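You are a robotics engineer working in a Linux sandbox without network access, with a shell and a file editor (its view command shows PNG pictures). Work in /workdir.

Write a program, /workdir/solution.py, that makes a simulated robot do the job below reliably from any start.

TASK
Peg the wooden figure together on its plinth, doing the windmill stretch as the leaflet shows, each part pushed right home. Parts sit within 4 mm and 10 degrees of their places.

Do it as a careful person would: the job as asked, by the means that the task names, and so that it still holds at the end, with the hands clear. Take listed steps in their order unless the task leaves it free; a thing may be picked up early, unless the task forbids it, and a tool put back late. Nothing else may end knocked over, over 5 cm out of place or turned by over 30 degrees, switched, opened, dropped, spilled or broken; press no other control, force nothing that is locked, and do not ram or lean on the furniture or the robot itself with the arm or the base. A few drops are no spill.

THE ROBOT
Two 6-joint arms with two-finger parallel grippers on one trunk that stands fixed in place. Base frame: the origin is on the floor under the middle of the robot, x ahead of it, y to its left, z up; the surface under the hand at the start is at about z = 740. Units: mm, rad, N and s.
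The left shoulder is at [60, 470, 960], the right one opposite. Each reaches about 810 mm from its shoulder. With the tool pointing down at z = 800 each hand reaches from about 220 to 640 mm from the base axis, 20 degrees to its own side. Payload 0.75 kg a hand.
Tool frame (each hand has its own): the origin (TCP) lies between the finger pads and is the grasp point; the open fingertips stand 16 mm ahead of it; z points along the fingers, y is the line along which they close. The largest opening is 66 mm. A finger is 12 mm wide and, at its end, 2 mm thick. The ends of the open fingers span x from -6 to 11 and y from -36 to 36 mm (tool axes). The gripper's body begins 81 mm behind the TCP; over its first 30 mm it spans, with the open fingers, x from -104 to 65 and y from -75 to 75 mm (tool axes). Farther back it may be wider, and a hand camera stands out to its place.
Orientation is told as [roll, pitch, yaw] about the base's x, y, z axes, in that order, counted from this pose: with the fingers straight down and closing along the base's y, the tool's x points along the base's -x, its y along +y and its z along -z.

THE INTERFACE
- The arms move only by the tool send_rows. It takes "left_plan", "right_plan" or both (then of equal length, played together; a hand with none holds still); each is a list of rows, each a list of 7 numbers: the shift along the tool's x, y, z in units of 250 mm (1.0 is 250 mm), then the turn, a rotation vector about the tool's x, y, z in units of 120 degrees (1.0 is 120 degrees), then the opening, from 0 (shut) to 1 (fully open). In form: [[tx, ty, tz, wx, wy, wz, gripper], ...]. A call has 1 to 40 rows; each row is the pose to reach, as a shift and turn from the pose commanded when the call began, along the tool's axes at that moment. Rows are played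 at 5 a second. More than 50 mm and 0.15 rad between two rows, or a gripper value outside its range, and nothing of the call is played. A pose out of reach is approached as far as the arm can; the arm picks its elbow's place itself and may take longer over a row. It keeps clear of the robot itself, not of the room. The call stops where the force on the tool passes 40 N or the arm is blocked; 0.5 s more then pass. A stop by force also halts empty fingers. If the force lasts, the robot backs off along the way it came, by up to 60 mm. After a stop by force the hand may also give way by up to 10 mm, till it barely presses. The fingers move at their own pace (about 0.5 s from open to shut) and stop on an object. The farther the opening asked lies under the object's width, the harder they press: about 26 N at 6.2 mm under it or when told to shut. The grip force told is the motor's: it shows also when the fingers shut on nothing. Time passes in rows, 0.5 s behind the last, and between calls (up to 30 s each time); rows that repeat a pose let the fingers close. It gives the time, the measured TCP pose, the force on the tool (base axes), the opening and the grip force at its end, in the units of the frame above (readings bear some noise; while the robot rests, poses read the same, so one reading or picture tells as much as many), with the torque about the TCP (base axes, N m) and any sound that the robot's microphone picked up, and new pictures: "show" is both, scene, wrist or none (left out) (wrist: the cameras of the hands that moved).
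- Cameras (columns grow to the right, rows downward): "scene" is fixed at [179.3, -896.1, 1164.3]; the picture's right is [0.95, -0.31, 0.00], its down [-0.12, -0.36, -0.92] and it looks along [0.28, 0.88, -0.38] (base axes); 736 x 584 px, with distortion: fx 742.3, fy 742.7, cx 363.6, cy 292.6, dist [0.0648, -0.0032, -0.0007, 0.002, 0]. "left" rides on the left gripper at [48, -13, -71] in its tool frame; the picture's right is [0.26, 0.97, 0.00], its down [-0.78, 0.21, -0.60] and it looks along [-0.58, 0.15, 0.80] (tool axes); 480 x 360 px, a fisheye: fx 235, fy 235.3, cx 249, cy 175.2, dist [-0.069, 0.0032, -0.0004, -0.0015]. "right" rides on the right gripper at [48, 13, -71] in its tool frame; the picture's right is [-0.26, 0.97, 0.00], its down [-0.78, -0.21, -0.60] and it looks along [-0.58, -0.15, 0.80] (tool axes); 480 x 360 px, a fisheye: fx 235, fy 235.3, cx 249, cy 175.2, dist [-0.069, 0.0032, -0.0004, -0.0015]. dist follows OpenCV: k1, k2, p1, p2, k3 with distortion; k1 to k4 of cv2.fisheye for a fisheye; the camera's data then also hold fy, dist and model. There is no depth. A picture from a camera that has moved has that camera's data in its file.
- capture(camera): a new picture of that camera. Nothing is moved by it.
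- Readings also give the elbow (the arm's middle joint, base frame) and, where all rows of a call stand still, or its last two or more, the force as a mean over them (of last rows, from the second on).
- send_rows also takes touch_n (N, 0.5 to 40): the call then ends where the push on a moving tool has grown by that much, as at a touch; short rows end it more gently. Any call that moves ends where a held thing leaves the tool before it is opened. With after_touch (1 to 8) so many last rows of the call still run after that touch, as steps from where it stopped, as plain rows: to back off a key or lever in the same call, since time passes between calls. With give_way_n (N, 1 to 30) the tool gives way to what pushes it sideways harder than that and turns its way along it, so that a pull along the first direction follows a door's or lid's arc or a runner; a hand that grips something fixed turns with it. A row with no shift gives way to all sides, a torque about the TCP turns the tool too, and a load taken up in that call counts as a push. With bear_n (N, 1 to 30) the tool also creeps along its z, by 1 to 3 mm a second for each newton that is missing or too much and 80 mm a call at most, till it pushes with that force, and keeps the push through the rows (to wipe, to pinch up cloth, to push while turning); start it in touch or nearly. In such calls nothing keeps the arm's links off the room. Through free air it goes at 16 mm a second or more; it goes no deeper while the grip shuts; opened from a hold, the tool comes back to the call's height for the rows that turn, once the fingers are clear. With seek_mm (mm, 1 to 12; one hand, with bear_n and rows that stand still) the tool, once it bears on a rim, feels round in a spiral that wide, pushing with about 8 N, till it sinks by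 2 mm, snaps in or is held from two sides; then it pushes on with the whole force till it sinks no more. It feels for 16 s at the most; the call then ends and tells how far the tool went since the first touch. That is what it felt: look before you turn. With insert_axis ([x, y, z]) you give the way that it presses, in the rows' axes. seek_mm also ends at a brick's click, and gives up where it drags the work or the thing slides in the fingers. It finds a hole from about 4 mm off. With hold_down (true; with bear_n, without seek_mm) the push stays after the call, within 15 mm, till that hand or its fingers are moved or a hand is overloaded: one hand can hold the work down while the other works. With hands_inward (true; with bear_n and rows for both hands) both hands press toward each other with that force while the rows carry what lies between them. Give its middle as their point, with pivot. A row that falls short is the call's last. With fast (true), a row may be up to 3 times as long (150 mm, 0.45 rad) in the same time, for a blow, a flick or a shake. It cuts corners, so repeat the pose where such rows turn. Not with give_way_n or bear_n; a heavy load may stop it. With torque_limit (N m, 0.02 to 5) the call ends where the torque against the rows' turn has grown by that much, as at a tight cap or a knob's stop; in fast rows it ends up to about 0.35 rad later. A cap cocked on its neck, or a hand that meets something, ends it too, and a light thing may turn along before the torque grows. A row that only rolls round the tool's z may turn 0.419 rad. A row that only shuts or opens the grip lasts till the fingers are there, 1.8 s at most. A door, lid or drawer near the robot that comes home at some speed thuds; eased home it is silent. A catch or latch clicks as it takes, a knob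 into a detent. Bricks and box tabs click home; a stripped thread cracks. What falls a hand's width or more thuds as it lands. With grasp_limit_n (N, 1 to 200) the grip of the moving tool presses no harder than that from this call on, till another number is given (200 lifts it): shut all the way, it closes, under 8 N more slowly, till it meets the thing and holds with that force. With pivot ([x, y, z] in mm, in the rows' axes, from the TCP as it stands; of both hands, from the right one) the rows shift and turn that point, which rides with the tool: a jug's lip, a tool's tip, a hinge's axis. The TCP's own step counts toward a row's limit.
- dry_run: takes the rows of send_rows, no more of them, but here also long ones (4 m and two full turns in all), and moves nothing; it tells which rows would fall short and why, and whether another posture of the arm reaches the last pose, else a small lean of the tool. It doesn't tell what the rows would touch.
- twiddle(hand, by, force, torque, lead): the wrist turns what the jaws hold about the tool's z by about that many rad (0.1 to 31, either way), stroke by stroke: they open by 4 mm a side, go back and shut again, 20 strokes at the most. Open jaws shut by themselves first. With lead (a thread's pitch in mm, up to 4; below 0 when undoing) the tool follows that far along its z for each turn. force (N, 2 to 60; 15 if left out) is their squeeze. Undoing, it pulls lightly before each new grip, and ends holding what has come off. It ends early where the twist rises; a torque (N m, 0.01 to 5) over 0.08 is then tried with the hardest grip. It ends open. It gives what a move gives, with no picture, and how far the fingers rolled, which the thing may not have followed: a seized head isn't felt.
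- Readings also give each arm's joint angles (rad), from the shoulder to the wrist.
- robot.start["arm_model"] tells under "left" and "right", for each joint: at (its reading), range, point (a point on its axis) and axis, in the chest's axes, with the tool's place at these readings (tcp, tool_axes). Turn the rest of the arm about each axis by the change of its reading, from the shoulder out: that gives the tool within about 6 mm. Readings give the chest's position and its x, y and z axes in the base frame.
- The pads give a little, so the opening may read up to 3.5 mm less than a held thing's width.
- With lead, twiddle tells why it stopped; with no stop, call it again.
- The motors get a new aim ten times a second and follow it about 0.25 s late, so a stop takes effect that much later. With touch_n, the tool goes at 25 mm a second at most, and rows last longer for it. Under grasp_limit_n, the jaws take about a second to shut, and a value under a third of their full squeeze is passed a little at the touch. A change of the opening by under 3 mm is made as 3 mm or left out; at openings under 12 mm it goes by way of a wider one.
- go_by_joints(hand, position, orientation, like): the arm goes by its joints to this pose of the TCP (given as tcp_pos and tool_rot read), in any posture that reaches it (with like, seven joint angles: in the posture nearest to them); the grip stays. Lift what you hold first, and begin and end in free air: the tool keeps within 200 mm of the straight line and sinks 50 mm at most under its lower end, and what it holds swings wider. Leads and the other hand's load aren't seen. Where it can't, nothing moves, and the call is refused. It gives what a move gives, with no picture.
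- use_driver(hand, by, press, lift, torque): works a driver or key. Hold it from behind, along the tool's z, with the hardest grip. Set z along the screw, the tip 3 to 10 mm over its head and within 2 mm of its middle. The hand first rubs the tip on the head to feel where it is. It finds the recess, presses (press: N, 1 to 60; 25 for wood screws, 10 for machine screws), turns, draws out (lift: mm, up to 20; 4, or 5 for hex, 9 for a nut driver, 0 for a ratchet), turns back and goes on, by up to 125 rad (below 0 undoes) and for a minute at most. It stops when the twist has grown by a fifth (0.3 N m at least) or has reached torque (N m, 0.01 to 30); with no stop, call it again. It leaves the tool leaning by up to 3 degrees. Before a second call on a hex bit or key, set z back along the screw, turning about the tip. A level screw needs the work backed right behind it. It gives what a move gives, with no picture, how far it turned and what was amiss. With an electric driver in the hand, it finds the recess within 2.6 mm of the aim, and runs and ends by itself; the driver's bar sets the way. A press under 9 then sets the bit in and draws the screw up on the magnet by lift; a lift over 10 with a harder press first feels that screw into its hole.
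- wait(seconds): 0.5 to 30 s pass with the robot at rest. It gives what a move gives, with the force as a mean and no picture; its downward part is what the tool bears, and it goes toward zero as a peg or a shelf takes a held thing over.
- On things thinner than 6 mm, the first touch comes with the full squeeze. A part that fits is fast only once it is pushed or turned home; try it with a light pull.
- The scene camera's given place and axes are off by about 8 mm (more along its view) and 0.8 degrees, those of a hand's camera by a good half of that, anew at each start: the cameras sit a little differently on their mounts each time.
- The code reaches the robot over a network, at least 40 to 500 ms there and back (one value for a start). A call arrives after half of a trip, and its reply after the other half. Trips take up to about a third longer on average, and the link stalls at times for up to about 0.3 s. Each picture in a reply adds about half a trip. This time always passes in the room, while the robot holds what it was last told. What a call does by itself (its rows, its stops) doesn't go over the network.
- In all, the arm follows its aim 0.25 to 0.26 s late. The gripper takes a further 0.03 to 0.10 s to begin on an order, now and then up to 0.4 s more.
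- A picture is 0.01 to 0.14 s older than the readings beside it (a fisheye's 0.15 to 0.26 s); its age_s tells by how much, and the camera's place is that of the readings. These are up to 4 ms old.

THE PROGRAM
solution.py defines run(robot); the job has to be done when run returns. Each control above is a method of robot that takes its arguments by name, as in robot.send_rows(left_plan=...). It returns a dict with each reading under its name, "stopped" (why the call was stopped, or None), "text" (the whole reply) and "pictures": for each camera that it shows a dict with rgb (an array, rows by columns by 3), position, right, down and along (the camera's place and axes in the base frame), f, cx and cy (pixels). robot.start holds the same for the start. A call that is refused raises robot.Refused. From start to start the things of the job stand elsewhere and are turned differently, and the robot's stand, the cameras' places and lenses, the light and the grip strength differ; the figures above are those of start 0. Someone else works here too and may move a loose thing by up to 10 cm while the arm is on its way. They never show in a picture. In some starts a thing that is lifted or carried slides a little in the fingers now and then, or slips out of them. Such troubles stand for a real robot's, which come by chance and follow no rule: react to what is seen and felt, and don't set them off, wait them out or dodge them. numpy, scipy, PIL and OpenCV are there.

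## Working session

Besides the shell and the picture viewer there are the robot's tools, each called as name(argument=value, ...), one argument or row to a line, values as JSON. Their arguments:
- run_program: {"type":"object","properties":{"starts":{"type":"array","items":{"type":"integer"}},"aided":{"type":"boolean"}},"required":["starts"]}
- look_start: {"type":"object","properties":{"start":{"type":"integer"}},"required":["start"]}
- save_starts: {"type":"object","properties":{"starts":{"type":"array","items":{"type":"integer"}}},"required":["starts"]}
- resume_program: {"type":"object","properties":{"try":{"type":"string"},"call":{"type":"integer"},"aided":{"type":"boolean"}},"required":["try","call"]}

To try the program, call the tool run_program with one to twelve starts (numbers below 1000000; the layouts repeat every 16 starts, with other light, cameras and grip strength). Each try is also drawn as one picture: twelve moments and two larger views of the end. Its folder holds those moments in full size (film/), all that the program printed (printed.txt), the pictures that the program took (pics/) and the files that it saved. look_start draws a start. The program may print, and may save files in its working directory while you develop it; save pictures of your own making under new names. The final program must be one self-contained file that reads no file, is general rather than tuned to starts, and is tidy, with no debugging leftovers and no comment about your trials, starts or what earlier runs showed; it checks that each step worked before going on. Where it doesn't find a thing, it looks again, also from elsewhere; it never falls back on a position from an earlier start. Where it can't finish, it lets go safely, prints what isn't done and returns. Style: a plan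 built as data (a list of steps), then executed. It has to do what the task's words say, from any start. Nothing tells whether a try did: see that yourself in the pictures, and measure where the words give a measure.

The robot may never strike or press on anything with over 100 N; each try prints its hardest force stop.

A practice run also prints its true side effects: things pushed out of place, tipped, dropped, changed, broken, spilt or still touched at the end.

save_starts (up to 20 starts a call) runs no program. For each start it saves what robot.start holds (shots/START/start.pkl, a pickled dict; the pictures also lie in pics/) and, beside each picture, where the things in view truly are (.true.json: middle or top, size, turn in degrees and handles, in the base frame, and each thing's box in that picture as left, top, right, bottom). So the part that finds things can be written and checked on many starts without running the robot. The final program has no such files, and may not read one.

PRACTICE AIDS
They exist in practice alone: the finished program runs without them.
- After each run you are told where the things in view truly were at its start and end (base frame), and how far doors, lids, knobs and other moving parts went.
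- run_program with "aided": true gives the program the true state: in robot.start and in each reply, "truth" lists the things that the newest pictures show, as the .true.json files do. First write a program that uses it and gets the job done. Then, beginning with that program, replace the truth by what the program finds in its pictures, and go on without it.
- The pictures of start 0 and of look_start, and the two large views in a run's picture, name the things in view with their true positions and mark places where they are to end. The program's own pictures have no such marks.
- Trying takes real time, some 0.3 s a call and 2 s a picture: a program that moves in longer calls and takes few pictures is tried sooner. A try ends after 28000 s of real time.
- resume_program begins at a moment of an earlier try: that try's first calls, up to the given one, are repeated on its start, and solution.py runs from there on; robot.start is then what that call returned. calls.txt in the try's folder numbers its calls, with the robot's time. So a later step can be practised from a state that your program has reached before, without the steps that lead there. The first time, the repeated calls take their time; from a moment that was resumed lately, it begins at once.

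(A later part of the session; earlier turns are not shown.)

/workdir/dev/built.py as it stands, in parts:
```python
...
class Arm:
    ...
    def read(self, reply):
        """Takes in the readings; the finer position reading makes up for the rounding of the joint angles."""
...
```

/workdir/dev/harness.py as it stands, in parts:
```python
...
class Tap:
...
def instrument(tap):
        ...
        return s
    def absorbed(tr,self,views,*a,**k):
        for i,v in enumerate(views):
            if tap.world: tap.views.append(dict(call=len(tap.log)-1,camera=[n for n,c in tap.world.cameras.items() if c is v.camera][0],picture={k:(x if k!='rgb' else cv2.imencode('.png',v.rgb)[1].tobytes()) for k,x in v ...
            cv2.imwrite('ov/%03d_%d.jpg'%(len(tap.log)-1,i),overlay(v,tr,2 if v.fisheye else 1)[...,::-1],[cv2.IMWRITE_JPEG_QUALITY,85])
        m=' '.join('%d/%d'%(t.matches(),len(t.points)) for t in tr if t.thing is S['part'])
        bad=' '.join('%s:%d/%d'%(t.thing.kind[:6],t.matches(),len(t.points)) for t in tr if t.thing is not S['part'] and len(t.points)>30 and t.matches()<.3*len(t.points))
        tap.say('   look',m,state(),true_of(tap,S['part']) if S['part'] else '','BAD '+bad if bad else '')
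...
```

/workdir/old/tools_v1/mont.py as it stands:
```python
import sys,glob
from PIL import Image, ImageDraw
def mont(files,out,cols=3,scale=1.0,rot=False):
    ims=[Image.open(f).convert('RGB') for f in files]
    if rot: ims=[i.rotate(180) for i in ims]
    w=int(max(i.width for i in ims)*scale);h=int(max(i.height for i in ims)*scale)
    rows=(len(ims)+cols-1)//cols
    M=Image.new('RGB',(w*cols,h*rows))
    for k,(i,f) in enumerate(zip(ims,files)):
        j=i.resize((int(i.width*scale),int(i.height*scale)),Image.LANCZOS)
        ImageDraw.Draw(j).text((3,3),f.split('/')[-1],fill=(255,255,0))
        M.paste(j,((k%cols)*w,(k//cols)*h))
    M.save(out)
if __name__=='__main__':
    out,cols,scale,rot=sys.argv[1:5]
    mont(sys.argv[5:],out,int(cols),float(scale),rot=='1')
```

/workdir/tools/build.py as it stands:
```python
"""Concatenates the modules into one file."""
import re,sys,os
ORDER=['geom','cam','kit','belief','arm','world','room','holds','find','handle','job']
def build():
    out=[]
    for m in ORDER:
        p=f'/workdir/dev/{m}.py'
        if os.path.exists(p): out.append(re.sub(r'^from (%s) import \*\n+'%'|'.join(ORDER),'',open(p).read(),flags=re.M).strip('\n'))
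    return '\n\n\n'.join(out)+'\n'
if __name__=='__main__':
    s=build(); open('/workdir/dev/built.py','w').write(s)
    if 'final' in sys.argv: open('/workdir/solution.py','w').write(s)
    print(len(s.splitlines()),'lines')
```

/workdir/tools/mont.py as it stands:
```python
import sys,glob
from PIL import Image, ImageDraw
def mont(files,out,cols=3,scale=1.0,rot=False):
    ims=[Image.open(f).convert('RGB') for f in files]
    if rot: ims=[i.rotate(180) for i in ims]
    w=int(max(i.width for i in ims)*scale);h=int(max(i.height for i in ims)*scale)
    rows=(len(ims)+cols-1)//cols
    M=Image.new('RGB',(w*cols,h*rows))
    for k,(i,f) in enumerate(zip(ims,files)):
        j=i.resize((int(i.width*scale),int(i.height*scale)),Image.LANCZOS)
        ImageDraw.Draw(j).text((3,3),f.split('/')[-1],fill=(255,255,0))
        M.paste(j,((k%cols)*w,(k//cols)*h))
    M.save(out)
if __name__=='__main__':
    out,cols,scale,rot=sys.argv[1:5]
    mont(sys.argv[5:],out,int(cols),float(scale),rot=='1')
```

```bash
cd /workdir; cat dev/handle.py dev/job.py
```

```text
from find import *

# ---------------------------------------------------------------- taking, setting down and pegging


def watch(world, part, *cameras):
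    """Looks at the part; if it is not where it was believed to be, seeks it close by, and else gives it up."""
    views = world.look(*cameras)
    share, count = world.seen(part)
    if share < 0.35 and count > 10:
        part.put(part.carrier, refit(world, views, part, 6, 0.2), doubt(2.5, 0.08))
        world.absorb(views)
        if world.seen(part)[0] < 0.35:
            if part.carrier is world.board:
                world.things.remove(part)
            raise Trouble(f'the {part.kind} is not where it should be')


def steer(world, arm, part, goal, within, tries):
    """Glides to the tool frame that goal() gives, looking and correcting till it is this near."""
    for _ in range(tries):
        world.glide(arm, goal(), 8)
        watch(world, part, arm.hand)
        shift, angle = stride(arm.pose, goal())
        if shift + 30 * angle < within:
            break


def take(world, leg):
    arm, hold, part = leg.arm, leg.hold, leg.part

    def tool(back):
        return part.pose @ leg.spin @ hold.tool @ frame([0, 0, -back])

    park(world, world.other(arm))
    arm.opening_asked = hold.opening
    planned = tool(BACK)
    travel(world, arm, arm.joints_for(planned))
    part.loosen(doubt([1.5, 1.5, 0.3], [0.01, 0.01, 0.04]))
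    watch(world, part, arm.hand)
    shift, angle = stride(planned, tool(BACK))
    if shift + 50 * angle > 15:
        raise Trouble(f'the {part.kind} lies otherwise than it seemed')
    steer(world, arm, part, lambda: tool(22), 3.5, 3)
    steer(world, arm, part, lambda: tool(0), 1.8, 4)
    world.set_fingers(arm, 0)
    world.set_fingers(arm, 0)
    if not -5 < arm.opening - hold.width < 4:
        raise Trouble(f'the fingers missed the {part.kind}')
    part.put(arm, part.pose, doubt(2, 0.04))
    arm.held = part
    watch(world, part, arm.hand)
    world.glide(arm, shifted(arm.pose, UP * RISE), 6)
    part.loosen(doubt(1.5, 0.04))
    watch(world, part, arm.hand)


def bring_over(world, arm, goal, way):
    """Carries the held part over the pose that goal() gives; gives the tool frame for each height above it."""
    part, spins = arm.held, SPINS[arm.held.kind]
    _, best = stance(world, standing(world), arm, goal() @ spins @ inverse(part.place), arm.opening + 12, way, -1.5)
    if best is None:
        raise Trouble(f'the {part.kind} lies badly in the hand')

    def tool(above):
        return shifted(goal(), way * above) @ spins[best] @ inverse(part.place)

    travel(world, arm, arm.joints_for(tool(RISE + 6)))
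    part.loosen(doubt(2, 0.05))
    watch(world, part, arm.hand, 'scene')
    return tool


def line_up(world, arm, tool, way, height, within):
    """Brings the held part to this height over its goal, and no farther than within off its line."""
    part = arm.held
    for drop in (8, 2, 1, 0.5, 0, 0, 0):
        world.glide(arm, tool(height + drop), 6)
        part.loosen(doubt(0.4, 0.008))
        watch(world, part, *[arm.hand, 'scene'][:1 + (drop < 8 and part.kind in ('hip block', 'trunk'))])
        miss = gap(tool(height), arm.pose)
        if drop < 8 and np.linalg.norm(np.cross(miss[:3], way)) + 30 * np.linalg.norm(miss[3:]) < within:
            break


def press(world, arm, goal, way, forces):
    """Leads the tool straight to the goal, pushes along the way with each force till it is there, and eases off."""
    free = arm.force
    aims = arm.aims(subdivided(np.array([arm.q, *world.line(arm, goal)]), 2.5, 0.02))
    lead = aims[-1]
    for force in [*forces[1:], None]:
        if world.play(arm, np.concatenate([aims, subdivided(np.array([aims[-1], lead]), 4, 0.02), [lead] * 3])):
            raise Trouble(f'the {arm.hand} arm was stopped as it pushed')
        felt = free - arm.force
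        aims = lead[None]
        if force is None or (felt @ way > forces[0] and (goal - arm.pose)[:3, 3] @ way < 1):
            break
        lead = lead + 0.8 * arm.strain(max(force, felt @ way) * way - felt)
    eased = arm.q + arm.slack
    world.play(arm, np.concatenate([aims, subdivided(np.array([lead, eased]), 8, 0.04), [eased]]))


def let_go(world, arm, carrier, pose, deviations):
    """Opens the hand and draws it back; the part is left about at this pose."""
    part = arm.held
    world.set_fingers(arm, arm.opening + 16)
    part.put(carrier, pose, deviations)
    arm.held = None
    world.glide(arm, arm.pose @ frame([0, 0, -BACK]))
    return part


def set_down(world, arm, pose):
    place = inverse(world.board.pose) @ pose
    tool = bring_over(world, arm, lambda: world.board.pose @ place, UP)
    line_up(world, arm, tool, UP, 5, 2.5)
    press(world, arm, tool(-0.5), -UP, [1, 2])
    lying = inverse(world.board.pose) @ arm.held.pose
    spins = SPINS[arm.held.kind]
    lying = frame([*lying[:2, 3], place[2, 3]], min((place @ spins)[:, :3, :3], key=lambda R: np.abs(R - lying[:3, :3]).sum()))
    part = let_go(world, arm, world.board, world.board.pose @ lying, STANDING if place[2, 2] > 0.99 else doubt(2, 0.04))
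    watch(world, part, arm.hand)


def off_seat(part, seat):
    """How far the part stands proud of its seat, how far aside, and by how many radians it leans."""
    place = inverse(seat) @ part.pose
    return place[2, 3], np.linalg.norm(place[:2, 3]), np.linalg.norm(place[:2, 2])


def peg_on(world, arm, place):
    """Pegs the held part at this place on the plinth, and sees that it is home."""
    def seat():
        return world.plinth.pose @ place

    part, way = arm.held, seat()[:3, 2]
    tool = bring_over(world, arm, seat, way)
    for tries_left in (2, 1, 0):
        line_up(world, arm, tool, way, PEG_LENGTH + 3, 1)
        press(world, arm, tool(0), -way, [7, 9, 12, 14] if way[2] > 0.5 else [3, 4, 5, 6])
        part.loosen(doubt(2, 0.05))
        world.plinth.loosen(doubt([0.7, 0.7, 0], [0, 0, 0.005]))
        watch(world, part, arm.hand, 'scene')
        proud, aside, lean = off_seat(part, seat())
        if proud < 2.5 and aside < 4:
            break
        world.glide(arm, shifted(arm.pose, way * (PEG_LENGTH + 10 - proud)), 4)
        if not tries_left:
            raise Trouble(f'the {part.kind} does not go on')
    let_go(world, arm, world.plinth, seat(), doubt(2, 0.03))
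    watch(world, part, arm.hand, 'scene')
    proud, aside, lean = off_seat(part, seat())
    if proud > 1.8 or aside > 3 or lean > 0.07:
        part.put(world.board, part.pose, doubt(2, 0.04))
        raise Trouble(f'the {part.kind} is not home')
    part.put(world.plinth, seat(), doubt(0.3, 0.004))
from handle import *

# ---------------------------------------------------------------- the job


class Step:
    """Peg a part of this kind at this place on the plinth."""

    def __init__(self, name, kind, place):
        self.name, self.kind, self.place = name, kind, place


STEPS = [
    Step('left shoe', 'shoe', frame([55, 33, 18])),
    Step('right shoe', 'shoe', frame([55, -33, 18])),
    Step('left shin', 'shin', frame([55, 33, 42])),
    Step('right shin', 'shin', frame([55, -33, 42])),
    Step('left thigh', 'thigh', frame([55, 33, 108])),
    Step('right thigh', 'thigh', frame([55, -33, 108])),
    Step('hip block', 'hip block', frame([55, 0, 178])),
    Step('pegged arm', 'pegged arm', frame([-45, 0, 18])),
    Step('trunk', 'trunk', frame([-45, 0, 152])),
    Step('wristband arm', 'wristband arm', frame([-45, 0, 258])),
    Step('head', 'head', frame([-74, 0, 209.4], rot_y(-np.pi / 2))),
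]


class Job:
    """Works through the steps, one carry at a time, from what the world looks like after each."""

    def __init__(self, world):
        self.world, self.built, self.foreseen = world, {}, set()

    def last_step(self, part):
        return [step for step in STEPS if step.kind == part.kind][-1]

    def things_at(self, step, part):
        """What will stand about when this step comes, the part aside."""
        world, earlier = self.world, [each for each in STEPS[:STEPS.index(step)] if each not in self.built]
        used = [thing for thing in world.loose() if thing.kind != step.kind and thing.kind in [each.kind for each in earlier]]
        return standing(world, part, *used) + [Thing(world.belief, each.kind, world.plinth.pose @ each.place) for each in earlier]

    def put_by(self, part, avoid=()):
        """The cost and legs of setting the part down now where it can be fetched at its turn."""
        world, step = self.world, self.last_step(part)
        return plan_carry(world, part, world.plinth.pose @ step.place, standing(world, part), self.things_at(step, part), avoid)

    def early_leg(self, step):
        """A carry that fetches a later part out of a corner that the growing figure would shut off, if there is one."""
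        world = self.world
        for part in world.loose():
            last = self.last_step(part)
            if last is not step and part not in self.foreseen:
                self.foreseen.add(part)
                cost, _ = plan_carry(world, part, world.plinth.pose @ last.place, self.things_at(last, part))
                if cost > 25:
                    cost_now, legs = self.put_by(part)
                    if cost_now < cost - 3:
                        return legs[0]
        return None

    def next_leg(self, step):
        """The next carry toward this step: of its own part, or of one that is in the way."""
        world, seat = self.world, self.world.plinth.pose @ step.place
        parts = world.loose(step.kind)
        if not parts:
            raise Trouble(f'no {step.kind} is to be seen')
        _, legs = min([plan_carry(world, part, seat, standing(world, part)) for part in parts], key=lambda plan: plan[0])
        if legs:
            return legs[0]
        for part in parts:
            for other in sorted(world.loose(), key=lambda thing: np.linalg.norm(thing.middle - part.middle))[1:6]:
                _, legs = plan_carry(world, part, seat, standing(world, part, other))
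                avoid = [other.middle, part.middle] + [leg.rest[:3, 3] for leg in legs[:-1]]
                for leg in self.put_by(other, avoid)[1] if legs else ():
                    return leg
        raise Trouble(f'there is no way to carry the {step.kind}')

    def check_stock(self):
        """Sees whether the loose parts still stand where they stood, and finds those that do not."""
        world = self.world
        for part in world.loose():
            part.loosen(doubt([0.3, 0.3, 0], [0, 0, 0.01]))
        views = world.look('scene')
        gone = [part for part in world.loose() if world.seen(part)[0] < 0.15 and world.seen(part)[1] > 25]
        for part in gone:
            world.things.remove(part)
        if missing(world):
            take_stock(world, views)

    def advance(self, step):
        world = self.world
        self.check_stock()
        leg = self.early_leg(step) or self.next_leg(step)
        world.failed_grips.append((leg.arm, leg.hold))
        take(world, leg)
        if leg.rest is None:
            peg_on(world, leg.arm, step.place)
            self.built[step] = leg.part
        else:
            set_down(world, leg.arm, leg.rest)
        world.failed_grips.pop()

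    def recover(self):
        """Empties the hands and takes them aside."""
        world = self.world
        for arm in world.arms.values():
            part = arm.held
            if part is not None and arm.opening < 3:
                world.things.remove(part)
                arm.held = None
            elif part is not None:
                rests, hemmed = free_rests(world, standing(world), part.kind)
                tools = rests[:, None] @ SPINS[part.kind] @ inverse(part.place)
                for i in np.argsort(reach_costs(arm, tools, UP)[1].min(1) + hemmed)[:200]:
                    if stance(world, standing(world), arm, tools[i], arm.opening + 16, UP)[0] < 8:
                        set_down(world, arm, rests[i])
                        break
            if arm.held is None:
                if arm.opening_asked == 0:
                    world.set_fingers(arm, arm.opening + 24)
                park(world, arm)

    def work(self):
        troubles = 0
        for step in STEPS:
            while step not in self.built:
                try:
                    self.advance(step)
                except Trouble as trouble:
                    troubles += 1
                    print(f'{step.name}: {trouble}')
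                    if troubles > 4:
                        raise
                    self.recover()


def run(robot):
    world = World(robot)
    job = Job(world)
    survey(world)
    job.work()
    for arm in world.arms.values():
        park(world, arm)
```

```bash
cd /workdir; python3 - <<'E'
s=open('dev/harness.py').read()
s=s.replace("""    def absorbed(tr,self,views,*a,**k):
""","""    def absorbed(tr,self,views,*a,**k):
        if self is not tap.world.belief: return
""")
open('dev/harness.py','w').write(s)
E
python3 tools/build.py; cat tools/brief.py tools/tiny.py; cat solution.py
```

```text
1784 lines
"""brief.py RUN [from to]: the notes without the routine looks."""
import sys,re,glob
d=sorted(glob.glob(f'/workdir/runs/{sys.argv[1]}*'))[0]
L=open(d+'/notes.txt').read().split('\n')
lo,hi=(int(sys.argv[2]),int(sys.argv[3])) if len(sys.argv)>3 else (0,1e9)
n=0
for i,l in enumerate(L):
    m=re.match(r'\[(\d+)\]',l)
    if m: n=int(m[1])
    if not lo<=n<=hi: continue
    nxt=L[i+1] if i+1<len(L) else ''
    if 'all' not in sys.argv and ' look ' in l and ' look ' in nxt: continue
    if ' - bring' in l or ' - let go' in l: continue
    l=re.sub(r'mid\[[^]]*\] ?','',l) if 'mid' not in sys.argv else l
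    if ' press ' in l: l=re.sub(r' grip\[[^]]*\]','',l)
    print(re.sub(r'\[ ','[',re.sub(r' +',' ',l))[:230])
"""tiny.py RUNPREFIX: one line per leg, troubles."""
import sys,re,glob
for d in sorted(glob.glob(f'/workdir/runs/{sys.argv[1]}*')):
    L=open(d+'/notes.txt').read().split('\n'); out=[]
    for i,l in enumerate(L):
        m=re.match(r'\[(\d+)\] == take (.*?) (left|right) tilt (\S+) (flip)? ?at \((.*?)\).*-> (.*)',l)
        if m: out.append('%s:%s-%s%s%s%s%s'%(m[1],m[2][:4],m[3][0].upper(),m[4],'f' if m[5] else '','p' if m[6].endswith('.2') else '','' if m[7]=='seat' else '>'))
        elif 'TROUBLE' in l: out.append('\n   '+l+'\n  ')
        elif 'STOP' in l: out.append('\n   '+l[:130]+'\n  ')
        elif 'REFIT' in l: out.append('refit'+l.split()[0])
        elif re.match(r'\w*(Error|Refused)',l): out.append('\n   '+l[:200])
    print(d.split('/')[-1],*out)
import sys; sys.path.insert(0,'/workdir/dev')
from harness import run_logged as run
```

run_program(
  starts=[18,24],
  aided=true,
)

```text
start 18: the program ran to its end; ended at 586 s after 370 calls; force stops 0; side effects: fig trunk is still touched; picture: runs/015_start18/film.png
truly, at the start (base frame, mm): toy shoe middle [361.0, -4.0, 766.0], turned 36.0 degrees; toy shoe middle [276.0, -243.0, 766.0], turned -169.0 degrees; figure shin middle [503.0, 110.0, 787.0], turned 5.0 degrees; figure shin middle [337.0, -311.0, 787.0], turned 165.0 degrees; figure thigh middle [392.0, 118.0, 789.0], turned 145.0 degrees; figure thigh middle [424.0, -465.0, 789.0], turned -139.0 degrees; hip block middle [549.0, -339.0, 771.0], turned -111.0 degrees; pegged arm middle [550.0, 90.0, 821.0], turned -90.0 degrees; figure trunk middle [498.0, 0.0, 807.0], turned -90.0 degrees; wristband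 arm middle [560.0, -430.0, 813.0], turned -90.0 degrees; figure head middle [549.0, -166.0, 780.0], turned 129.0 degrees; weighted plinth middle [410.0, -175.0, 763.0], turned -90.0 degrees; figure kit board middle [435.0, -175.0, 778.0], turned -90.0 degrees; kneading disc middle [320.0, -575.0, 751.0], turned -90.0 degrees; kneading disc middle [438.0, -575.0, 751.0], turned -90.0 degrees; idler gear middle [545.0, -560.0, 750.0], turned -90.0 degrees
truly, at the end (base frame, mm): toy shoe middle [452.0, -287.0, 770.0], turned -146.0 degrees; toy shoe middle [487.0, -124.0, 784.0], turned -93.0 degrees; figure shin middle [501.0, -280.0, 765.0], turned 176.0 degrees; figure shin middle [501.0, -125.0, 829.0], turned -6.0 degrees; figure thigh middle [500.0, -352.0, 768.0], turned -169.0 degrees; figure thigh middle [501.0, -125.0, 897.0], turned -80.0 degrees; hip block middle [483.0, -598.0, 768.0], turned -125.0 degrees; pegged arm middle [399.0, -152.0, 839.0], turned -83.0 degrees; figure trunk middle [545.0, 14.0, 808.0], turned -93.0 degrees; wristband arm middle [577.0, -418.0, 813.0], turned -94.0 degrees; figure head middle [585.0, -154.0, 780.0], turned 124.0 degrees; figure kit board middle [470.0, -155.0, 778.0], turned -94.0 degrees; weighted plinth middle [444.0, -155.0, 763.0], turned -94.0 degrees; figure leaflet middle [782.0, -115.0, 873.0], turned -81.0 degrees; kneading disc middle [320.0, -575.0, 751.0], turned -90.0 degrees; kneading disc middle [437.0, -574.0, 751.0], turned -91.0 degrees
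hip block: the hip block is not where it should be
trunk: the trunk is not where it should be
trunk: the trunk is not where it should be
trunk: the fingers missed the trunk
trunk: the trunk is not where it should be
FAILED

start 24: the program ran to its end; ended at 481 s after 301 calls; force stops 0; side effects: fig trunk is still touched; picture: runs/015_start24/film.png
truly, at the start (base frame, mm): toy shoe middle [442.0, -335.0, 766.0], turned 42.0 degrees; toy shoe middle [328.0, -414.0, 766.0], turned 110.0 degrees; figure shin middle [353.0, 108.0, 787.0], turned -47.0 degrees; figure shin middle [361.0, -343.0, 787.0], turned -69.0 degrees; figure thigh middle [462.0, 113.0, 789.0], turned -156.0 degrees; figure thigh middle [425.0, -412.0, 789.0], turned 147.0 degrees; hip block middle [615.0, -322.0, 771.0], turned -84.0 degrees; pegged arm middle [600.0, 90.0, 821.0], turned -90.0 degrees; figure trunk middle [548.0, 0.0, 807.0], turned -90.0 degrees; wristband arm middle [610.0, -430.0, 813.0], turned -90.0 degrees; figure head middle [524.0, -298.0, 780.0], turned -74.0 degrees; weighted plinth middle [460.0, -175.0, 763.0], turned -90.0 degrees; figure kit board middle [485.0, -175.0, 778.0], turned -90.0 degrees; kneading disc middle [370.0, -575.0, 751.0], turned -90.0 degrees; kneading disc middle [488.0, -575.0, 751.0], turned -90.0 degrees; idler gear middle [595.0, -560.0, 750.0], turned -90.0 degrees
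truly, at the end (base frame, mm): toy shoe middle [503.0, -140.0, 784.0], turned -90.0 degrees; toy shoe middle [503.0, -206.0, 784.0], turned -92.0 degrees; figure shin middle [517.0, -206.0, 829.0], turned 27.0 degrees; figure shin middle [517.0, -140.0, 829.0], turned 124.0 degrees; figure thigh middle [517.0, -206.0, 897.0], turned -92.0 degrees; figure thigh middle [517.0, -140.0, 897.0], turned 13.0 degrees; hip block middle [517.0, -173.0, 949.0], turned 90.0 degrees; pegged arm middle [417.0, -173.0, 839.0], turned -111.0 degrees; figure trunk middle [552.0, 1.0, 807.0], turned -90.0 degrees; wristband arm middle [611.0, -429.0, 813.0], turned -90.0 degrees; figure head middle [554.0, -373.0, 768.0], turned 151.0 degrees; figure kit board middle [487.0, -173.0, 778.0], turned -90.0 degrees; weighted plinth middle [462.0, -173.0, 763.0], turned -90.0 degrees; figure leaflet middle [790.0, -82.0, 873.0], turned -94.0 degrees
trunk: the trunk is not where it should be
FAILED
```

```bash
cd /workdir; python3 tools/tiny.py 015; python3 tools/brief.py 015_start18 0 290
```

```text
015_start18 19:shoe-R0 57:shoe-R0 90:shin-R45 125:shin-L30> 150:shin-R45 182:thig-R45 215:thig-R45 250:hip -R10 refit[253] 
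   [253] TROUBLE the hip block is not where it should be
   257:hip -R30 286:pegg-L45 322:trun-R30 refit[329] 
   [329] TROUBLE the trunk is not where it should be
   333:trun-R45 refit[340] 
   [340] TROUBLE the trunk is not where it should be
   344:trun-R45f refit[352] refit[354] refit[356] refit[358] 
   [360] TROUBLE the fingers missed the trunk
   364:trun-L45> refit[370] 
   [370] TROUBLE the trunk is not where it should be
  
015_start24 19:shoe-R0 53:shoe-R0f 85:shin-R45 119:shin-R45 167:thig-R45 199:thig-R45 227:hip -R10 258:pegg-L60 293:trun-R45 refit[300] 
   [300] TROUBLE the trunk is not where it should be
   
   [301]    STOP stopped in row 6 (right hand): the arm was blocked; the commanded pose is now the measured one
   
   [301] TROUBLE the right arm was stopped on its way
  
[18] look 
[18] find trunk 1.26 7 views [506.7 -2.7 807.3] tilt 0 true [498 0 807] yaw0 tilt0 foot749
[18] find hip block 1.49 7 views [556.3 -341.9 771.2] tilt 0 true [549 -339 771] yaw-21 tilt0 foot749
[18] find pegged arm 1.43 7 views [555.8 88.1 821.2] tilt 0 true [550 90 821] yaw0 tilt0 foot749
[18] find wristband arm 1.49 7 views [567.4 -432.8 812.7] tilt 0 true [560 -430 813] yaw0 tilt0 foot749
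[18] find thigh 1.47 7 views [398.9 115.9 789.2] tilt 0 true [392 118 789] yaw235 tilt0 foot749
[18] find thigh 1.31 7 views [431.1 -468.2 789.1] tilt 0 true [424 -465 789] yaw-49 tilt0 foot749
[18] find shin 1.54 7 views [343.9 -314.3 787.2] tilt 0 true [337 -311 787] yaw255 tilt0 foot749
[18] find shin 1.36 7 views [509.6 108.5 787.2] tilt 0 true [503 110 787] yaw95 tilt0 foot749
[18] find head 1.55 7 views [556.4 -168.9 779.8] tilt 0 true [549 -166 780] yaw219 tilt0 foot749
[18] find shoe 1.28 7 views [283.4 -247. 766.1] tilt 0 true [276 -243 766] yaw-79 tilt0 foot749
[18] find shoe 1.26 7 views [368.3 -6.6 766.2] tilt 0 true [361 -4 766] yaw126 tilt0 foot749
[19] look 
[19] == take shoe right tilt 0 at (-2, 0, 16.5) t=40 -> seat
[30] look 51/67 shoe grip[0.8 0.1 0.5 -0.1 1.6 0.5] true [278 -241 802] yaw-79 tilt0 foot785 
[30] holds 28.4 grip [32.7]
[47] look 52/69 shoe rel[-1. -0.7 13. 0.2 0. -0.3] grip[1.6 0. 0.4 -0.2 2.8 0.9] true [450 -143 797] yaw0 tilt2 foot778 
[48] press [-5.4 -4.7 5.2] open 28.4 shoe rel[-0.6 -0.3 1.1 0.1 0.3 0.7]
[49] press [1.5 0.8 12.7] open 28.4 shoe rel[-0.7 -0.7 0.1 0.1 0.3 0.7]
[50] press [-2.8 -3.6 7.7] open 28.4 shoe rel[-0.7 -0.4 0.2 -0.1 0.5 1. ]
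[52] look 45/62 21/31 shoe rel[-0.5 -0.2 -0. 0.8 0.2 1.3] grip[1.4 -0. 0.4 -0.5 3.7 0.7] true [451 -142 785] yaw1 tilt0 foot767 
[54] plinth [0.6 -1. 0. -0. -0. -0. ] true [410 -175 763] yaw0 tilt0 foot749
[57] look 
[57] == take shoe right tilt 0 at (-2, 0, 16.5) t=96 -> seat
[72] look 48/65 shoe grip[-0.1 0.3 -0.1 -0.8 1.3 -0.2] true [362 -4 797] yaw127 tilt0 foot779 
[72] holds 28.4 grip [32.9]
[79] look 51/65 shoe rel[-0.4 -0.1 15.9 0.1 -0.2 0.1] grip[0. 0.2 -0.2 -0.6 1.6 -0.2] true [450 -208 800] yaw0 tilt2 foot781 
[80] press [-3.6 -3.2 8.2] open 28.4 shoe rel[-0.3 0.3 1.1 -0. -0. 0.1]
[81] press [4.7 2.9 3.9] open 28.4 shoe rel[-0.2 -0.1 0.4 -0.3 0.1 -0.1]
[82] press [-0.5 -0.6 8.7] open 28.4 shoe rel[-0.1 0. 0.3 -0.4 0.1 -0.1]
[83] press [1.2 -0.9 8.4] open 28.4 shoe rel[-0.1 -0. 0.1 -0.5 0.3 -0.1]
[85] look 50/67 14/29 shoe rel[-0.1 -0.2 -0.1 1.1 -0. -0.2] grip[-0.1 0.2 0. -0.9 3.2 -0.1] true [451 -208 785] yaw0 tilt0 foot767 
[87] plinth [0.4 -0.8 0.1 -0. -0. 0. ] true [410 -175 763] yaw0 tilt0 foot749
[90] look 
[90] == take shin right tilt 45 at (0, 0, 46) t=142 -> seat
[107] look 49/68 shin grip[-0.3 -1.6 1. 0.6 0.1 -1.8] true [336 -311 818] yaw255 tilt1 foot779 
[107] holds 28.8 grip [32.9]
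[115] look 55/66 shin rel[-0.7 -0.1 14.7 0.3 -0.4 9.7] grip[0.1 -1.6 0.2 0.8 0.1 -1.5] true [464 -142 843] yaw88 tilt1 foot804 
[116] press [-5.4 -2.5 1. ] open 28.8 shin rel[1.5 1.2 3. -0.3 0. 10. ]
[117] press [-0.5 -1.2 11.8] open 28.8 shin rel[0.6 0.6 0.6 -0.4 0.2 10.7]
[118] press [-7.9 -3.8 0.4] open 28.8 shin rel[1.2 1. 0.8 -0.6 0.5 11.2]
[120] look 59/69 19/26 shin rel[1.2 0.4 0.6 -1. 0.9 11. ] grip[0.2 -1.7 0.1 1.1 0.6 -1.5] true [465 -141 830] yaw89 tilt1 foot791 
[122] plinth [0.4 -0.4 0.1 -0. -0. 0.1] true [410 -175 763] yaw0 tilt0 foot749
[125] look 
[125] == take shin left tilt 30 at (0, 0, 46) t=187 -> [371.9 -77.1 748.5]
[137] look 35/54 shin grip[0.8 0.5 -0.9 -0.2 0.2 0.9] true [503 110 817] yaw95 tilt1 foot778 
[137] holds 28.4 grip [32.8]
[144] look 41/56 shin rel[0.1 -0. 5.7 -0.1 -0. -140.4] grip[0.9 0.6 -0.8 0.1 -0.6 1.8] true [366 -76 793] yaw99 tilt1 foot754 
[145] press [-0.8 1.5 2.4] open 28.4 shin rel[-0.7 0.3 0.1 0.1 -0.1 -140.3]
[146] press [-1.4 -0.2 4.7] open 28.4 shin rel[-0.6 0.4 0. -0. -0.1 -140.3]
[148] plinth [0.4 -0.5 0.2 -0. -0. 0.1] true [410 -175 763] yaw0 tilt0 foot749
[150] look 
[150] == take shin right tilt 45 at (0, 0, 46) t=224 -> seat
[162] look 58/69 shin grip[0.1 0.6 -0. -0.6 0.2 0.5] true [364 -76 818] yaw99 tilt0 foot780 
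[162] holds 28.8 grip [32.8]
[172] look 42/53 shin rel[-0.1 0.2 13.9 -0.1 -0.2 19.9] grip[0.3 0.9 -0.2 -0.7 0.8 0.9] true [465 -208 843] yaw259 tilt1 foot804 
[173] press [-0.8 -0.5 -0.6] open 28.8 shin rel[-0.6 -0.4 0.7 0.2 0.1 19.8]
[174] press [-3.1 -0.4 10.9] open 28.8 shin rel[-0.8 -0.4 0.1 0.1 0.2 19.9]
[175] press [0.7 -1.4 2.7] open 28.4 shin rel[-0.8 -0.2 0.2 0.2 0.3 19.8]
[177] look 50/58 29/33 shin rel[-0.4 -0.6 0.2 -0. 0.2 20.3] grip[0.5 0.7 -0.6 -0.8 0.8 0.5] true [464 -208 829] yaw259 tilt0 foot791 
[179] plinth [0.3 -0.4 0.2 -0. -0. 0. ] true [410 -175 763] yaw0 tilt0 foot749
[182] look 
[182] == take thigh right tilt 45 at (0, 0, 48) t=272 -> seat
[194] look 56/71 thigh grip[0.3 -0.3 -1.1 -0.1 0.3 -0.3] true [422 -466 821] yaw-49 tilt0 foot780 
[194] holds 37.4 grip [33.2]
[205] look 68/70 thigh rel[-0.8 0.1 12.1 0.1 -0. 50.1] grip[0.4 -0.2 -1.4 -0.3 -0. -0.8] true [464 -143 909] yaw14 tilt0 foot869 
[206] press [-3.1 -3.6 1.4] open 37.4 thigh rel[0.3 0.2 1.3 -0.1 -0. 50. ]
[207] press [-3.2 -4.2 9.2] open 37.4 thigh rel[-0.4 -1. 0.6 -0.1 0.2 49.6]
[208] press [-5.8 -7.1 2.9] open 37.4 thigh rel[0.1 -1.4 0.8 -0.2 0.4 49.6]
[210] look 67/69 15/15 thigh rel[0.3 -0.5 0.8 -0.3 0.1 49.8] grip[0.5 0. -1.6 -0.6 0.1 -0.7] true [465 -144 898] yaw14 tilt0 foot857 
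[212] plinth [0. -0.7 0.2 -0. -0. -0.1] true [410 -175 763] yaw0 tilt0 foot749
[215] look 
[215] == take thigh right tilt 45 at (0, 0, 48) t=318 -> seat
[232] look 71/74 thigh grip[1.4 0. 0.1 -0.3 0.7 -0.1] true [394 117 820] yaw235 tilt0 foot779 
[232] holds 37.8 grip [33.6]
[240] look 42/67 thigh rel[-0.8 0.3 15.6 0.3 0.1 129.9] grip[1.5 0.4 -0.2 -0.3 0.2 0.2] true [464 -207 913] yaw-42 tilt0 foot872 
[241] press [1.7 0.2 1.2] open 37.8 thigh rel[1.6 -0.5 0.9 -0.2 -0.1 130.2]
[242] press [0.5 0.1 11.5] open 37.8 thigh rel[1.5 -0.5 0.2 -0. -0.3 129.7]
[243] press [0.6 0.8 4. ] open 37.8 thigh rel[1.7 -0.2 0.4 0.1 -0.6 129.5]
[245] look 54/69 31/38 thigh rel[1.5 -0.6 0.4 0.2 -0.3 129.4] grip[1.5 0.4 -0.4 -0.5 0.5 0.4] true [466 -208 898] yaw-42 tilt0 foot857 
[247] plinth [0.2 -0.5 0.3 -0. -0. 0. ] true [410 -175 763] yaw0 tilt0 foot749
[250] look 
[250] == take hip block right tilt 10 at (0, 0, 19) t=364 -> seat
[253] look 0/64 hip block tilt0.1 true [475 -317 771] yaw-17 tilt0 foot749 BAD shoe:11/39
[253] REFIT
[253] look 0/112 hip block tilt40.6 true [475 -317 771] yaw-17 tilt0 foot749 BAD shoe:11/38
[253] TROUBLE the hip block is not where it should be
[255] look 
[255] find hip block 1.05 1 views [480.4 -316.2 771.1] tilt 0 true [475 -317 771] yaw-17 tilt0 foot749
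[255] find hip block 0.89 1 views [474.2 -295.7 768.3] tilt 170 true [475 -317 771] yaw-17 tilt0 foot749
[257] look 
[257] find hip block 1.40 2 views [482. -319.8 771.1] tilt 0 true [475 -317 771] yaw-17 tilt0 foot749
[257] == take hip block right tilt 30 at (0, 0, 19) t=388 -> seat
[268] look 69/88 hip block grip[1.1 0.2 -1.2 0. 0.3 0. ] true [472 -317 802] yaw-17 tilt0 foot779 
[268] holds 46.8 grip [33.1]
[276] look 58/88 45/58 hip block rel[0.2 0. 16.1 0.3 -0. 179.9] grip[1.1 0.1 -1. 0.6 0.3 0.6] true [465 -174 965] yaw1 tilt1 foot942 
[277] press [-0.7 -0.2 1.6] open 46.8 hip block rel[0.4 -0.6 0.7 -0.1 -0.1 180. ]
[278] press [-2.4 -1.4 10.2] open 46.8 hip block rel[0.4 -0.6 0.4 -0. -0.1 179.7]
[279] press [-1.8 -2.4 3. ] open 46.8 hip block rel[0.3 -0.4 0.5 0. -0.1 179.7]
[281] look 63/97 30/58 hip block rel[0.6 -0. 0.6 -0.3 0.8 -179.5] grip[0.7 -0.2 -0.8 0.4 1.3 -0.3] true [465 -174 949] yaw0 tilt0 foot927 
[283] plinth [0.3 -0.3 0.3 -0. -0. 0.1] true [410 -175 763] yaw0 tilt0 foot749
[286] look 
[286] == take pegged arm left tilt 45 at (0, 0, 66) t=422 -> seat
```

View /workdir/runs/015_start18/film.png

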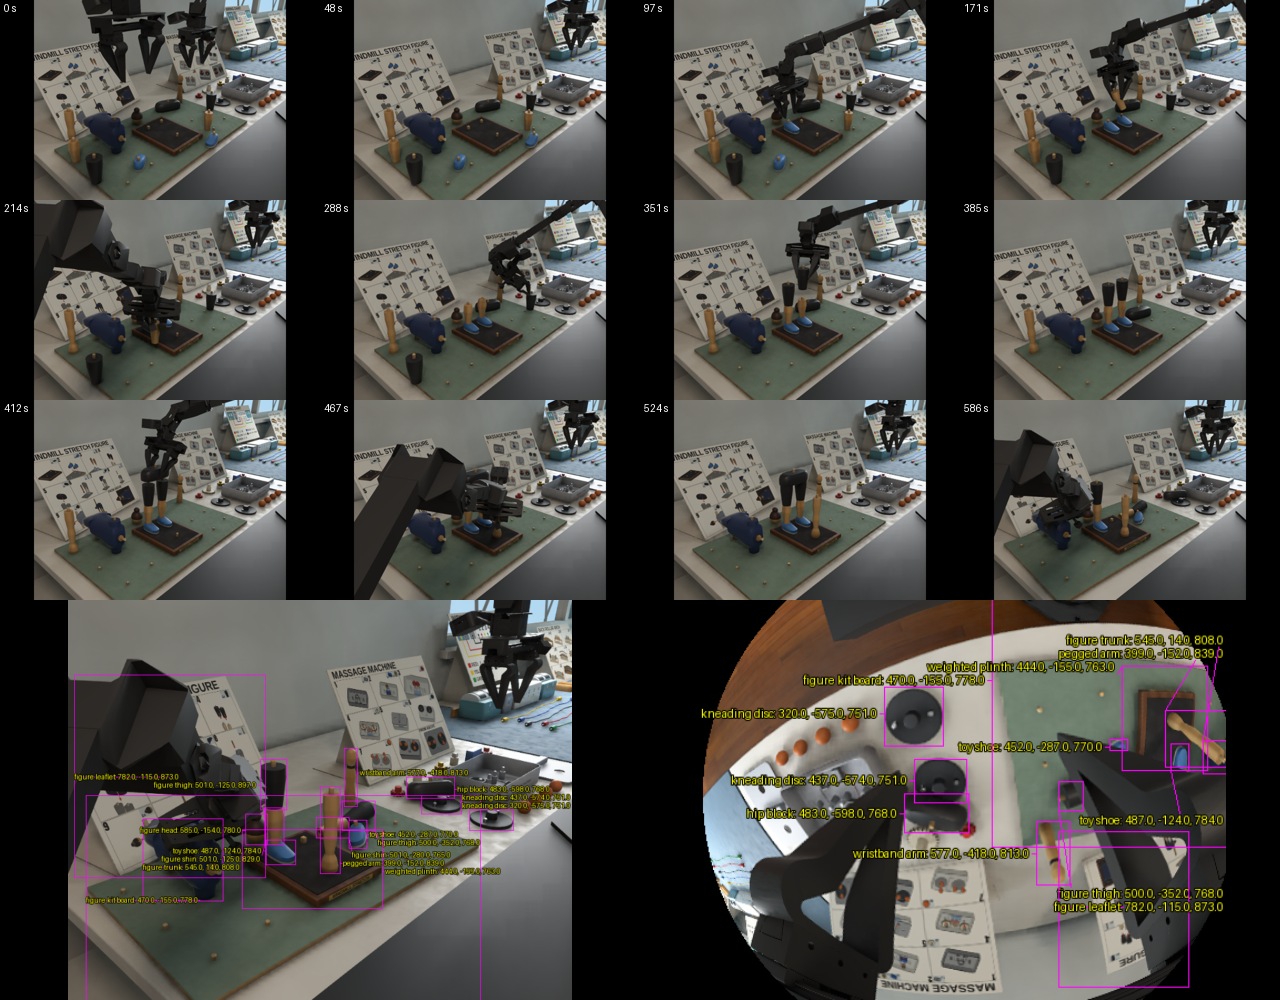

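```bash
cd /workdir; python3 tools/brief.py 015_start18 320 372 all mid; python3 tools/brief.py 015_start24 290 372 all mid
```

```text
[321] look 101/103 18/18 pegged arm mid[372.2 -177.6 839.4] rel[0. 0.2 -0. 0.3 -0.2 0. ] true [365 -175 839] yaw11 tilt0 foot767 
[322] look 
[322] == take trunk right tilt 30 at (36, 0, 68) t=471 -> seat
[325] look 105/242 trunk mid[507. -1.6 807.3] tilt0.3 true [498 0 807] yaw0 tilt0 foot749 
[327] look 81/190 trunk mid[506.9 -1.4 807.4] tilt0.3 true [498 0 807] yaw0 tilt0 foot749 
[329] look 17/159 trunk mid[506.7 -1.3 807.4] tilt0.2 true [501 2 807] yaw0 tilt0 foot749 BAD shoe:2/46
[329] REFIT
[329] look 23/134 trunk mid[500.6 6.2 794.9] tilt13.2 true [501 2 807] yaw0 tilt0 foot749 BAD shoe:10/39
[329] TROUBLE the trunk is not where it should be
[331] look 
[331] find trunk 1.13 1 views [508.9 0.1 807.1] tilt 0 true [501 2 807] yaw0 tilt0 foot749
[331] find trunk 1.13 1 views [509. 0. 807.1] tilt 0 true [501 2 807] yaw0 tilt0 foot749
[333] look 
[333] find trunk 1.22 2 views [508. 0. 807.2] tilt 0 true [501 2 807] yaw0 tilt0 foot749
[333] == take trunk right tilt 45 at (36, 0, 68) t=501 -> seat
[336] look 77/185 trunk mid[506.2 0.5 807.5] tilt0.3 true [501 2 807] yaw0 tilt0 foot749 
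[338] look 69/157 trunk mid[506.2 0.6 807.4] tilt0.2 true [501 2 807] yaw0 tilt0 foot749 
[340] look 11/133 trunk mid[506.2 0.6 807.4] tilt0.2 true [504 4 807] yaw0 tilt0 foot749 BAD head:11/42
[340] REFIT
[340] look 13/129 trunk mid[506.5 11.9 794.7] tilt15.2 true [504 4 807] yaw0 tilt0 foot749 BAD head:12/44
[340] TROUBLE the trunk is not where it should be
[342] look BAD board:96/660 plinth:62/281 pegged:10/81 wristb:14/52 thigh:4/40 thigh:6/33 shin:4/35 shin:3/33 shoe:9/55 shoe:5/54 hip bl:19/81
[342] find trunk 1.07 1 views [512.3 2.7 807.1] tilt 0 true [504 4 807] yaw0 tilt0 foot749
[342] find trunk 1.08 1 views [512.1 2.8 807.1] tilt 0 true [504 4 807] yaw0 tilt0 foot749
[344] look 
[344] find trunk 1.14 2 views [510.4 2.1 807.2] tilt 0 true [504 4 807] yaw0 tilt0 foot749
[344] == take trunk right tilt 45 flip at (36, 0, 68) t=529 -> seat
[348] look 81/214 trunk mid[510.2 0.4 807.3] tilt0.1 true [504 4 808] yaw0 tilt0 foot749 
[350] look 97/236 trunk mid[510.1 0.4 807.4] tilt0.1 true [504 4 807] yaw0 tilt0 foot749 
[352] look 7/221 trunk mid[510.1 0.3 807.4] tilt0.1 true [512 7 807] yaw-1 tilt0 foot749 BAD board:5/100 plinth:0/43 head:5/39
[352] REFIT
[352] look 110/230 trunk mid[517.5 3.8 807.3] tilt0.4 true [512 7 807] yaw-1 tilt0 foot749 BAD board:11/101 plinth:0/40 head:5/41
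[354] look 8/227 trunk mid[517.5 3.8 807.4] tilt0.4 true [521 11 807] yaw-2 tilt0 foot749 BAD board:0/89 head:5/39
[354] REFIT
[354] look 104/230 trunk mid[526.6 7.4 807.1] tilt0.5 true [521 11 807] yaw-2 tilt0 foot749 BAD board:0/94 head:5/39
[356] look 9/223 trunk mid[526.7 7.4 807.1] tilt0.5 true [530 16 807] yaw-2 tilt0 foot749 BAD board:0/80 head:1/41
[356] REFIT
[356] look 111/227 trunk mid[536.5 11.6 807. ] tilt0.3 true [530 16 807] yaw-2 tilt0 foot749 BAD board:0/87 head:2/41
[358] look 9/235 trunk mid[536.5 11.6 807. ] tilt0.3 true [539 19 807] yaw-3 tilt0 foot749 BAD board:0/78 head:0/33
[358] REFIT
[358] look 99/222 trunk mid[545.4 14.3 806.8] tilt0.2 true [539 19 807] yaw-3 tilt0 foot749 BAD board:0/81 head:0/34
[360] TROUBLE the fingers missed the trunk
[362] TEXT ['heard: thud']
[364] look BAD board:3/594 plinth:6/275 pegged:0/83 wristb:3/50 thigh:0/38 thigh:0/34 shin:0/37 shin:5/37 head:4/47 shoe:0/56 shoe:0/53 hip bl:0/76
[364] find wristband arm 1.27 1 views [584.9 -418.7 812.6] tilt 0 true [576 -414 813] yaw-4 tilt0 foot749
[364] find head 1.17 1 views [588.1 -151.8 779.6] tilt 0 true [580 -150 780] yaw215 tilt0 foot749
[364] == take trunk left tilt 45 at (36, 0, 68) t=573 -> [300.8 58.7 756.1]
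[366] look 102/187 trunk mid[546.2 16.9 807.4] tilt0.9 true [539 18 807] yaw-3 tilt0 foot749 BAD board:0/78
[368] look 80/136 trunk mid[546.2 16.9 807.5] tilt0.9 true [539 18 807] yaw-3 tilt0 foot749 BAD board:0/58
[370] look 2/129 trunk mid[546.2 17. 807.5] tilt0.9 true [545 14 808] yaw-3 tilt1 foot749 BAD board:0/40
[370] REFIT
[370] look 16/163 trunk mid[550.5 8.7 794.1] tilt25.6 true [545 14 808] yaw-3 tilt1 foot749 BAD board:0/59
[370] TROUBLE the trunk is not where it should be
[370] Traceback (most recent call last):
 File "/workdir/dev/harness.py", line 93, in run_logged
 try: B.run(tap)
 ~~~~~^^^^^
 File "/workdir/dev/built.py", line 1782, in run
 job.work()
 ~~~~~~~~^^
 File "/workdir/dev/built.py", line 1769, in work
 self.advance(step)
 ~~~~~~~~~~~~^^^^^^
 File "/workdir/dev/built.py", line 1736, in advance
 take(world, leg)
 ~~~~^^^^^^^^^^^^
 File "/workdir/dev/harness.py", line 51, in new
 r=old(*a,**k)
 File "/workdir/dev/built.py", line 1529, in take
 steer(world, arm, part, lambda: tool(0), 1.8, 4)
 ~~~~~^^^^^^^^^^^^^^^^^^^^^^^^^^^^^^^^^^^^^^^^^^^
 File "/workdir/dev/built.py", line 1507, in steer
 watch(world, part, arm.hand)
 ~~~~~^^^^^^^^^^^^^^^^^^^^^^^
 File "/workdir/dev/built.py", line 1500, in watch
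 raise Trouble(f'the {part.kind} is not where it should be')
built.Trouble: the trunk is not where it should be


[290] plinth [-0.3 0.6 0.3 -0. 0. 0.1] true [460 -175 763] yaw0 tilt0 foot749
[292] look 106/111 50/53 pegged arm mid[418.4 -173.8 839.7] rel[0. 0.2 0.5 0.1 -0.1 0. ] true [415 -175 839] yaw-21 tilt0 foot767 BAD shoe:14/47
[293] look BAD shoe:14/47
[293] == take trunk right tilt 45 at (36, 0, 68) t=460 -> seat
[296] look 84/208 trunk mid[552.6 2.2 807.4] tilt0.1 true [548 0 807] yaw0 tilt0 foot749 
[298] look 83/161 trunk mid[552.6 2.1 807.4] tilt0.2 true [548 0 807] yaw0 tilt0 foot749 
[300] look 5/136 trunk mid[552.6 2.1 807.4] tilt0.2 true [552 3 808] yaw-1 tilt1 foot749 BAD plinth:17/79
[300] REFIT
[300] look 40/192 trunk mid[549.6 3.9 810. ] tilt42.2 true [552 3 808] yaw-1 tilt1 foot749 
[300] TROUBLE the trunk is not where it should be
[301] STOP stopped in row 6 (right hand): the arm was blocked; the commanded pose is now the measured one
[301] TEXT ['stops so far: 1', 'stopped in row 6 (right hand): the arm was blocked; the commanded pose is now the measured one']
[301] TROUBLE the right arm was stopped on its way
[301] Traceback (most recent call last):
 File "/workdir/dev/built.py", line 1769, in work
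 self.advance(step)
 ~~~~~~~~~~~~^^^^^^
 File "/workdir/dev/built.py", line 1736, in advance
 take(world, leg)
 ~~~~^^^^^^^^^^^^
 File "/workdir/dev/harness.py", line 51, in new
 r=old(*a,**k)
 File "/workdir/dev/built.py", line 1529, in take
 steer(world, arm, part, lambda: tool(0), 1.8, 4)
 ~~~~~^^^^^^^^^^^^^^^^^^^^^^^^^^^^^^^^^^^^^^^^^^^
 File "/workdir/dev/built.py", line 1507, in steer
 watch(world, part, arm.hand)
 ~~~~~^^^^^^^^^^^^^^^^^^^^^^^
 File "/workdir/dev/built.py", line 1500, in watch
 raise Trouble(f'the {part.kind} is not where it should be')
built.Trouble: the trunk is not where it should be

During handling of the above exception, another exception occurred:

Traceback (most recent call last):
 File "/workdir/dev/harness.py", line 93, in run_logged
 try: B.run(tap)
 ~~~~~^^^^^
 File "/workdir/dev/built.py", line 1782, in run
 job.work()
 ~~~~~~~~^^
 File "/workdir/dev/built.py", line 1775, in work
 self.recover()
 ~~~~~~~~~~~~^^
 File "/workdir/dev/built.py", line 1762, in recover
 park(world, arm)
 ~~~~^^^^^^^^^^^^
 File "/workdir/dev/built.py", line 1375, in park
 travel(world, arm, arm.parked)
 ~~~~~~^^^^^^^^^^^^^^^^^^^^^^^^
 File "/workdir/dev/built.py", line 1039, in travel
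 world.move(arm, route(world, arm, goal), 26 if arm.held else 36, rest=2, corners=True)
 ~~~~~~~~~~^^^^^^^^^^^^^^^^^^^^^^^^^^^^^^^^^^^^^^^^^^^^^^^^^^^^^^^^^^^^^^^^^^^^^^^^^^^^
 File "/workdir/dev/built.py", line 898, in move
 raise Trouble(f'the {arm.hand} arm was stopped on its way')
built.Trouble: the right arm was stopped on its way
```

```bash
cd /workdir/runs/015_start18/ov; ls | tail -42 | tr '\n' ' '; cd /workdir; python3 tools/mont.py /tmp/m.jpg 3 0.55 0 runs/015_start18/ov/32[4-9]_0.jpg runs/015_start24/ov/29[6-9]_0.jpg runs/015_start24/ov/300_0.jpg
```

```text
281_0.jpg 281_1.jpg 285_0.jpg 285_1.jpg 286_0.jpg 289_0.jpg 291_0.jpg 293_0.jpg 295_0.jpg 297_0.jpg 299_0.jpg 302_0.jpg 304_0.jpg 307_0.jpg 307_1.jpg 309_0.jpg 311_0.jpg 317_0.jpg 317_1.jpg 321_0.jpg 321_1.jpg 322_0.jpg 325_0.jpg 327_0.jpg 329_0.jpg 331_0.jpg 333_0.jpg 336_0.jpg 338_0.jpg 340_0.jpg 342_0.jpg 344_0.jpg 348_0.jpg 350_0.jpg 352_0.jpg 354_0.jpg 356_0.jpg 358_0.jpg 364_0.jpg 366_0.jpg 368_0.jpg 370_0.jpg 
```

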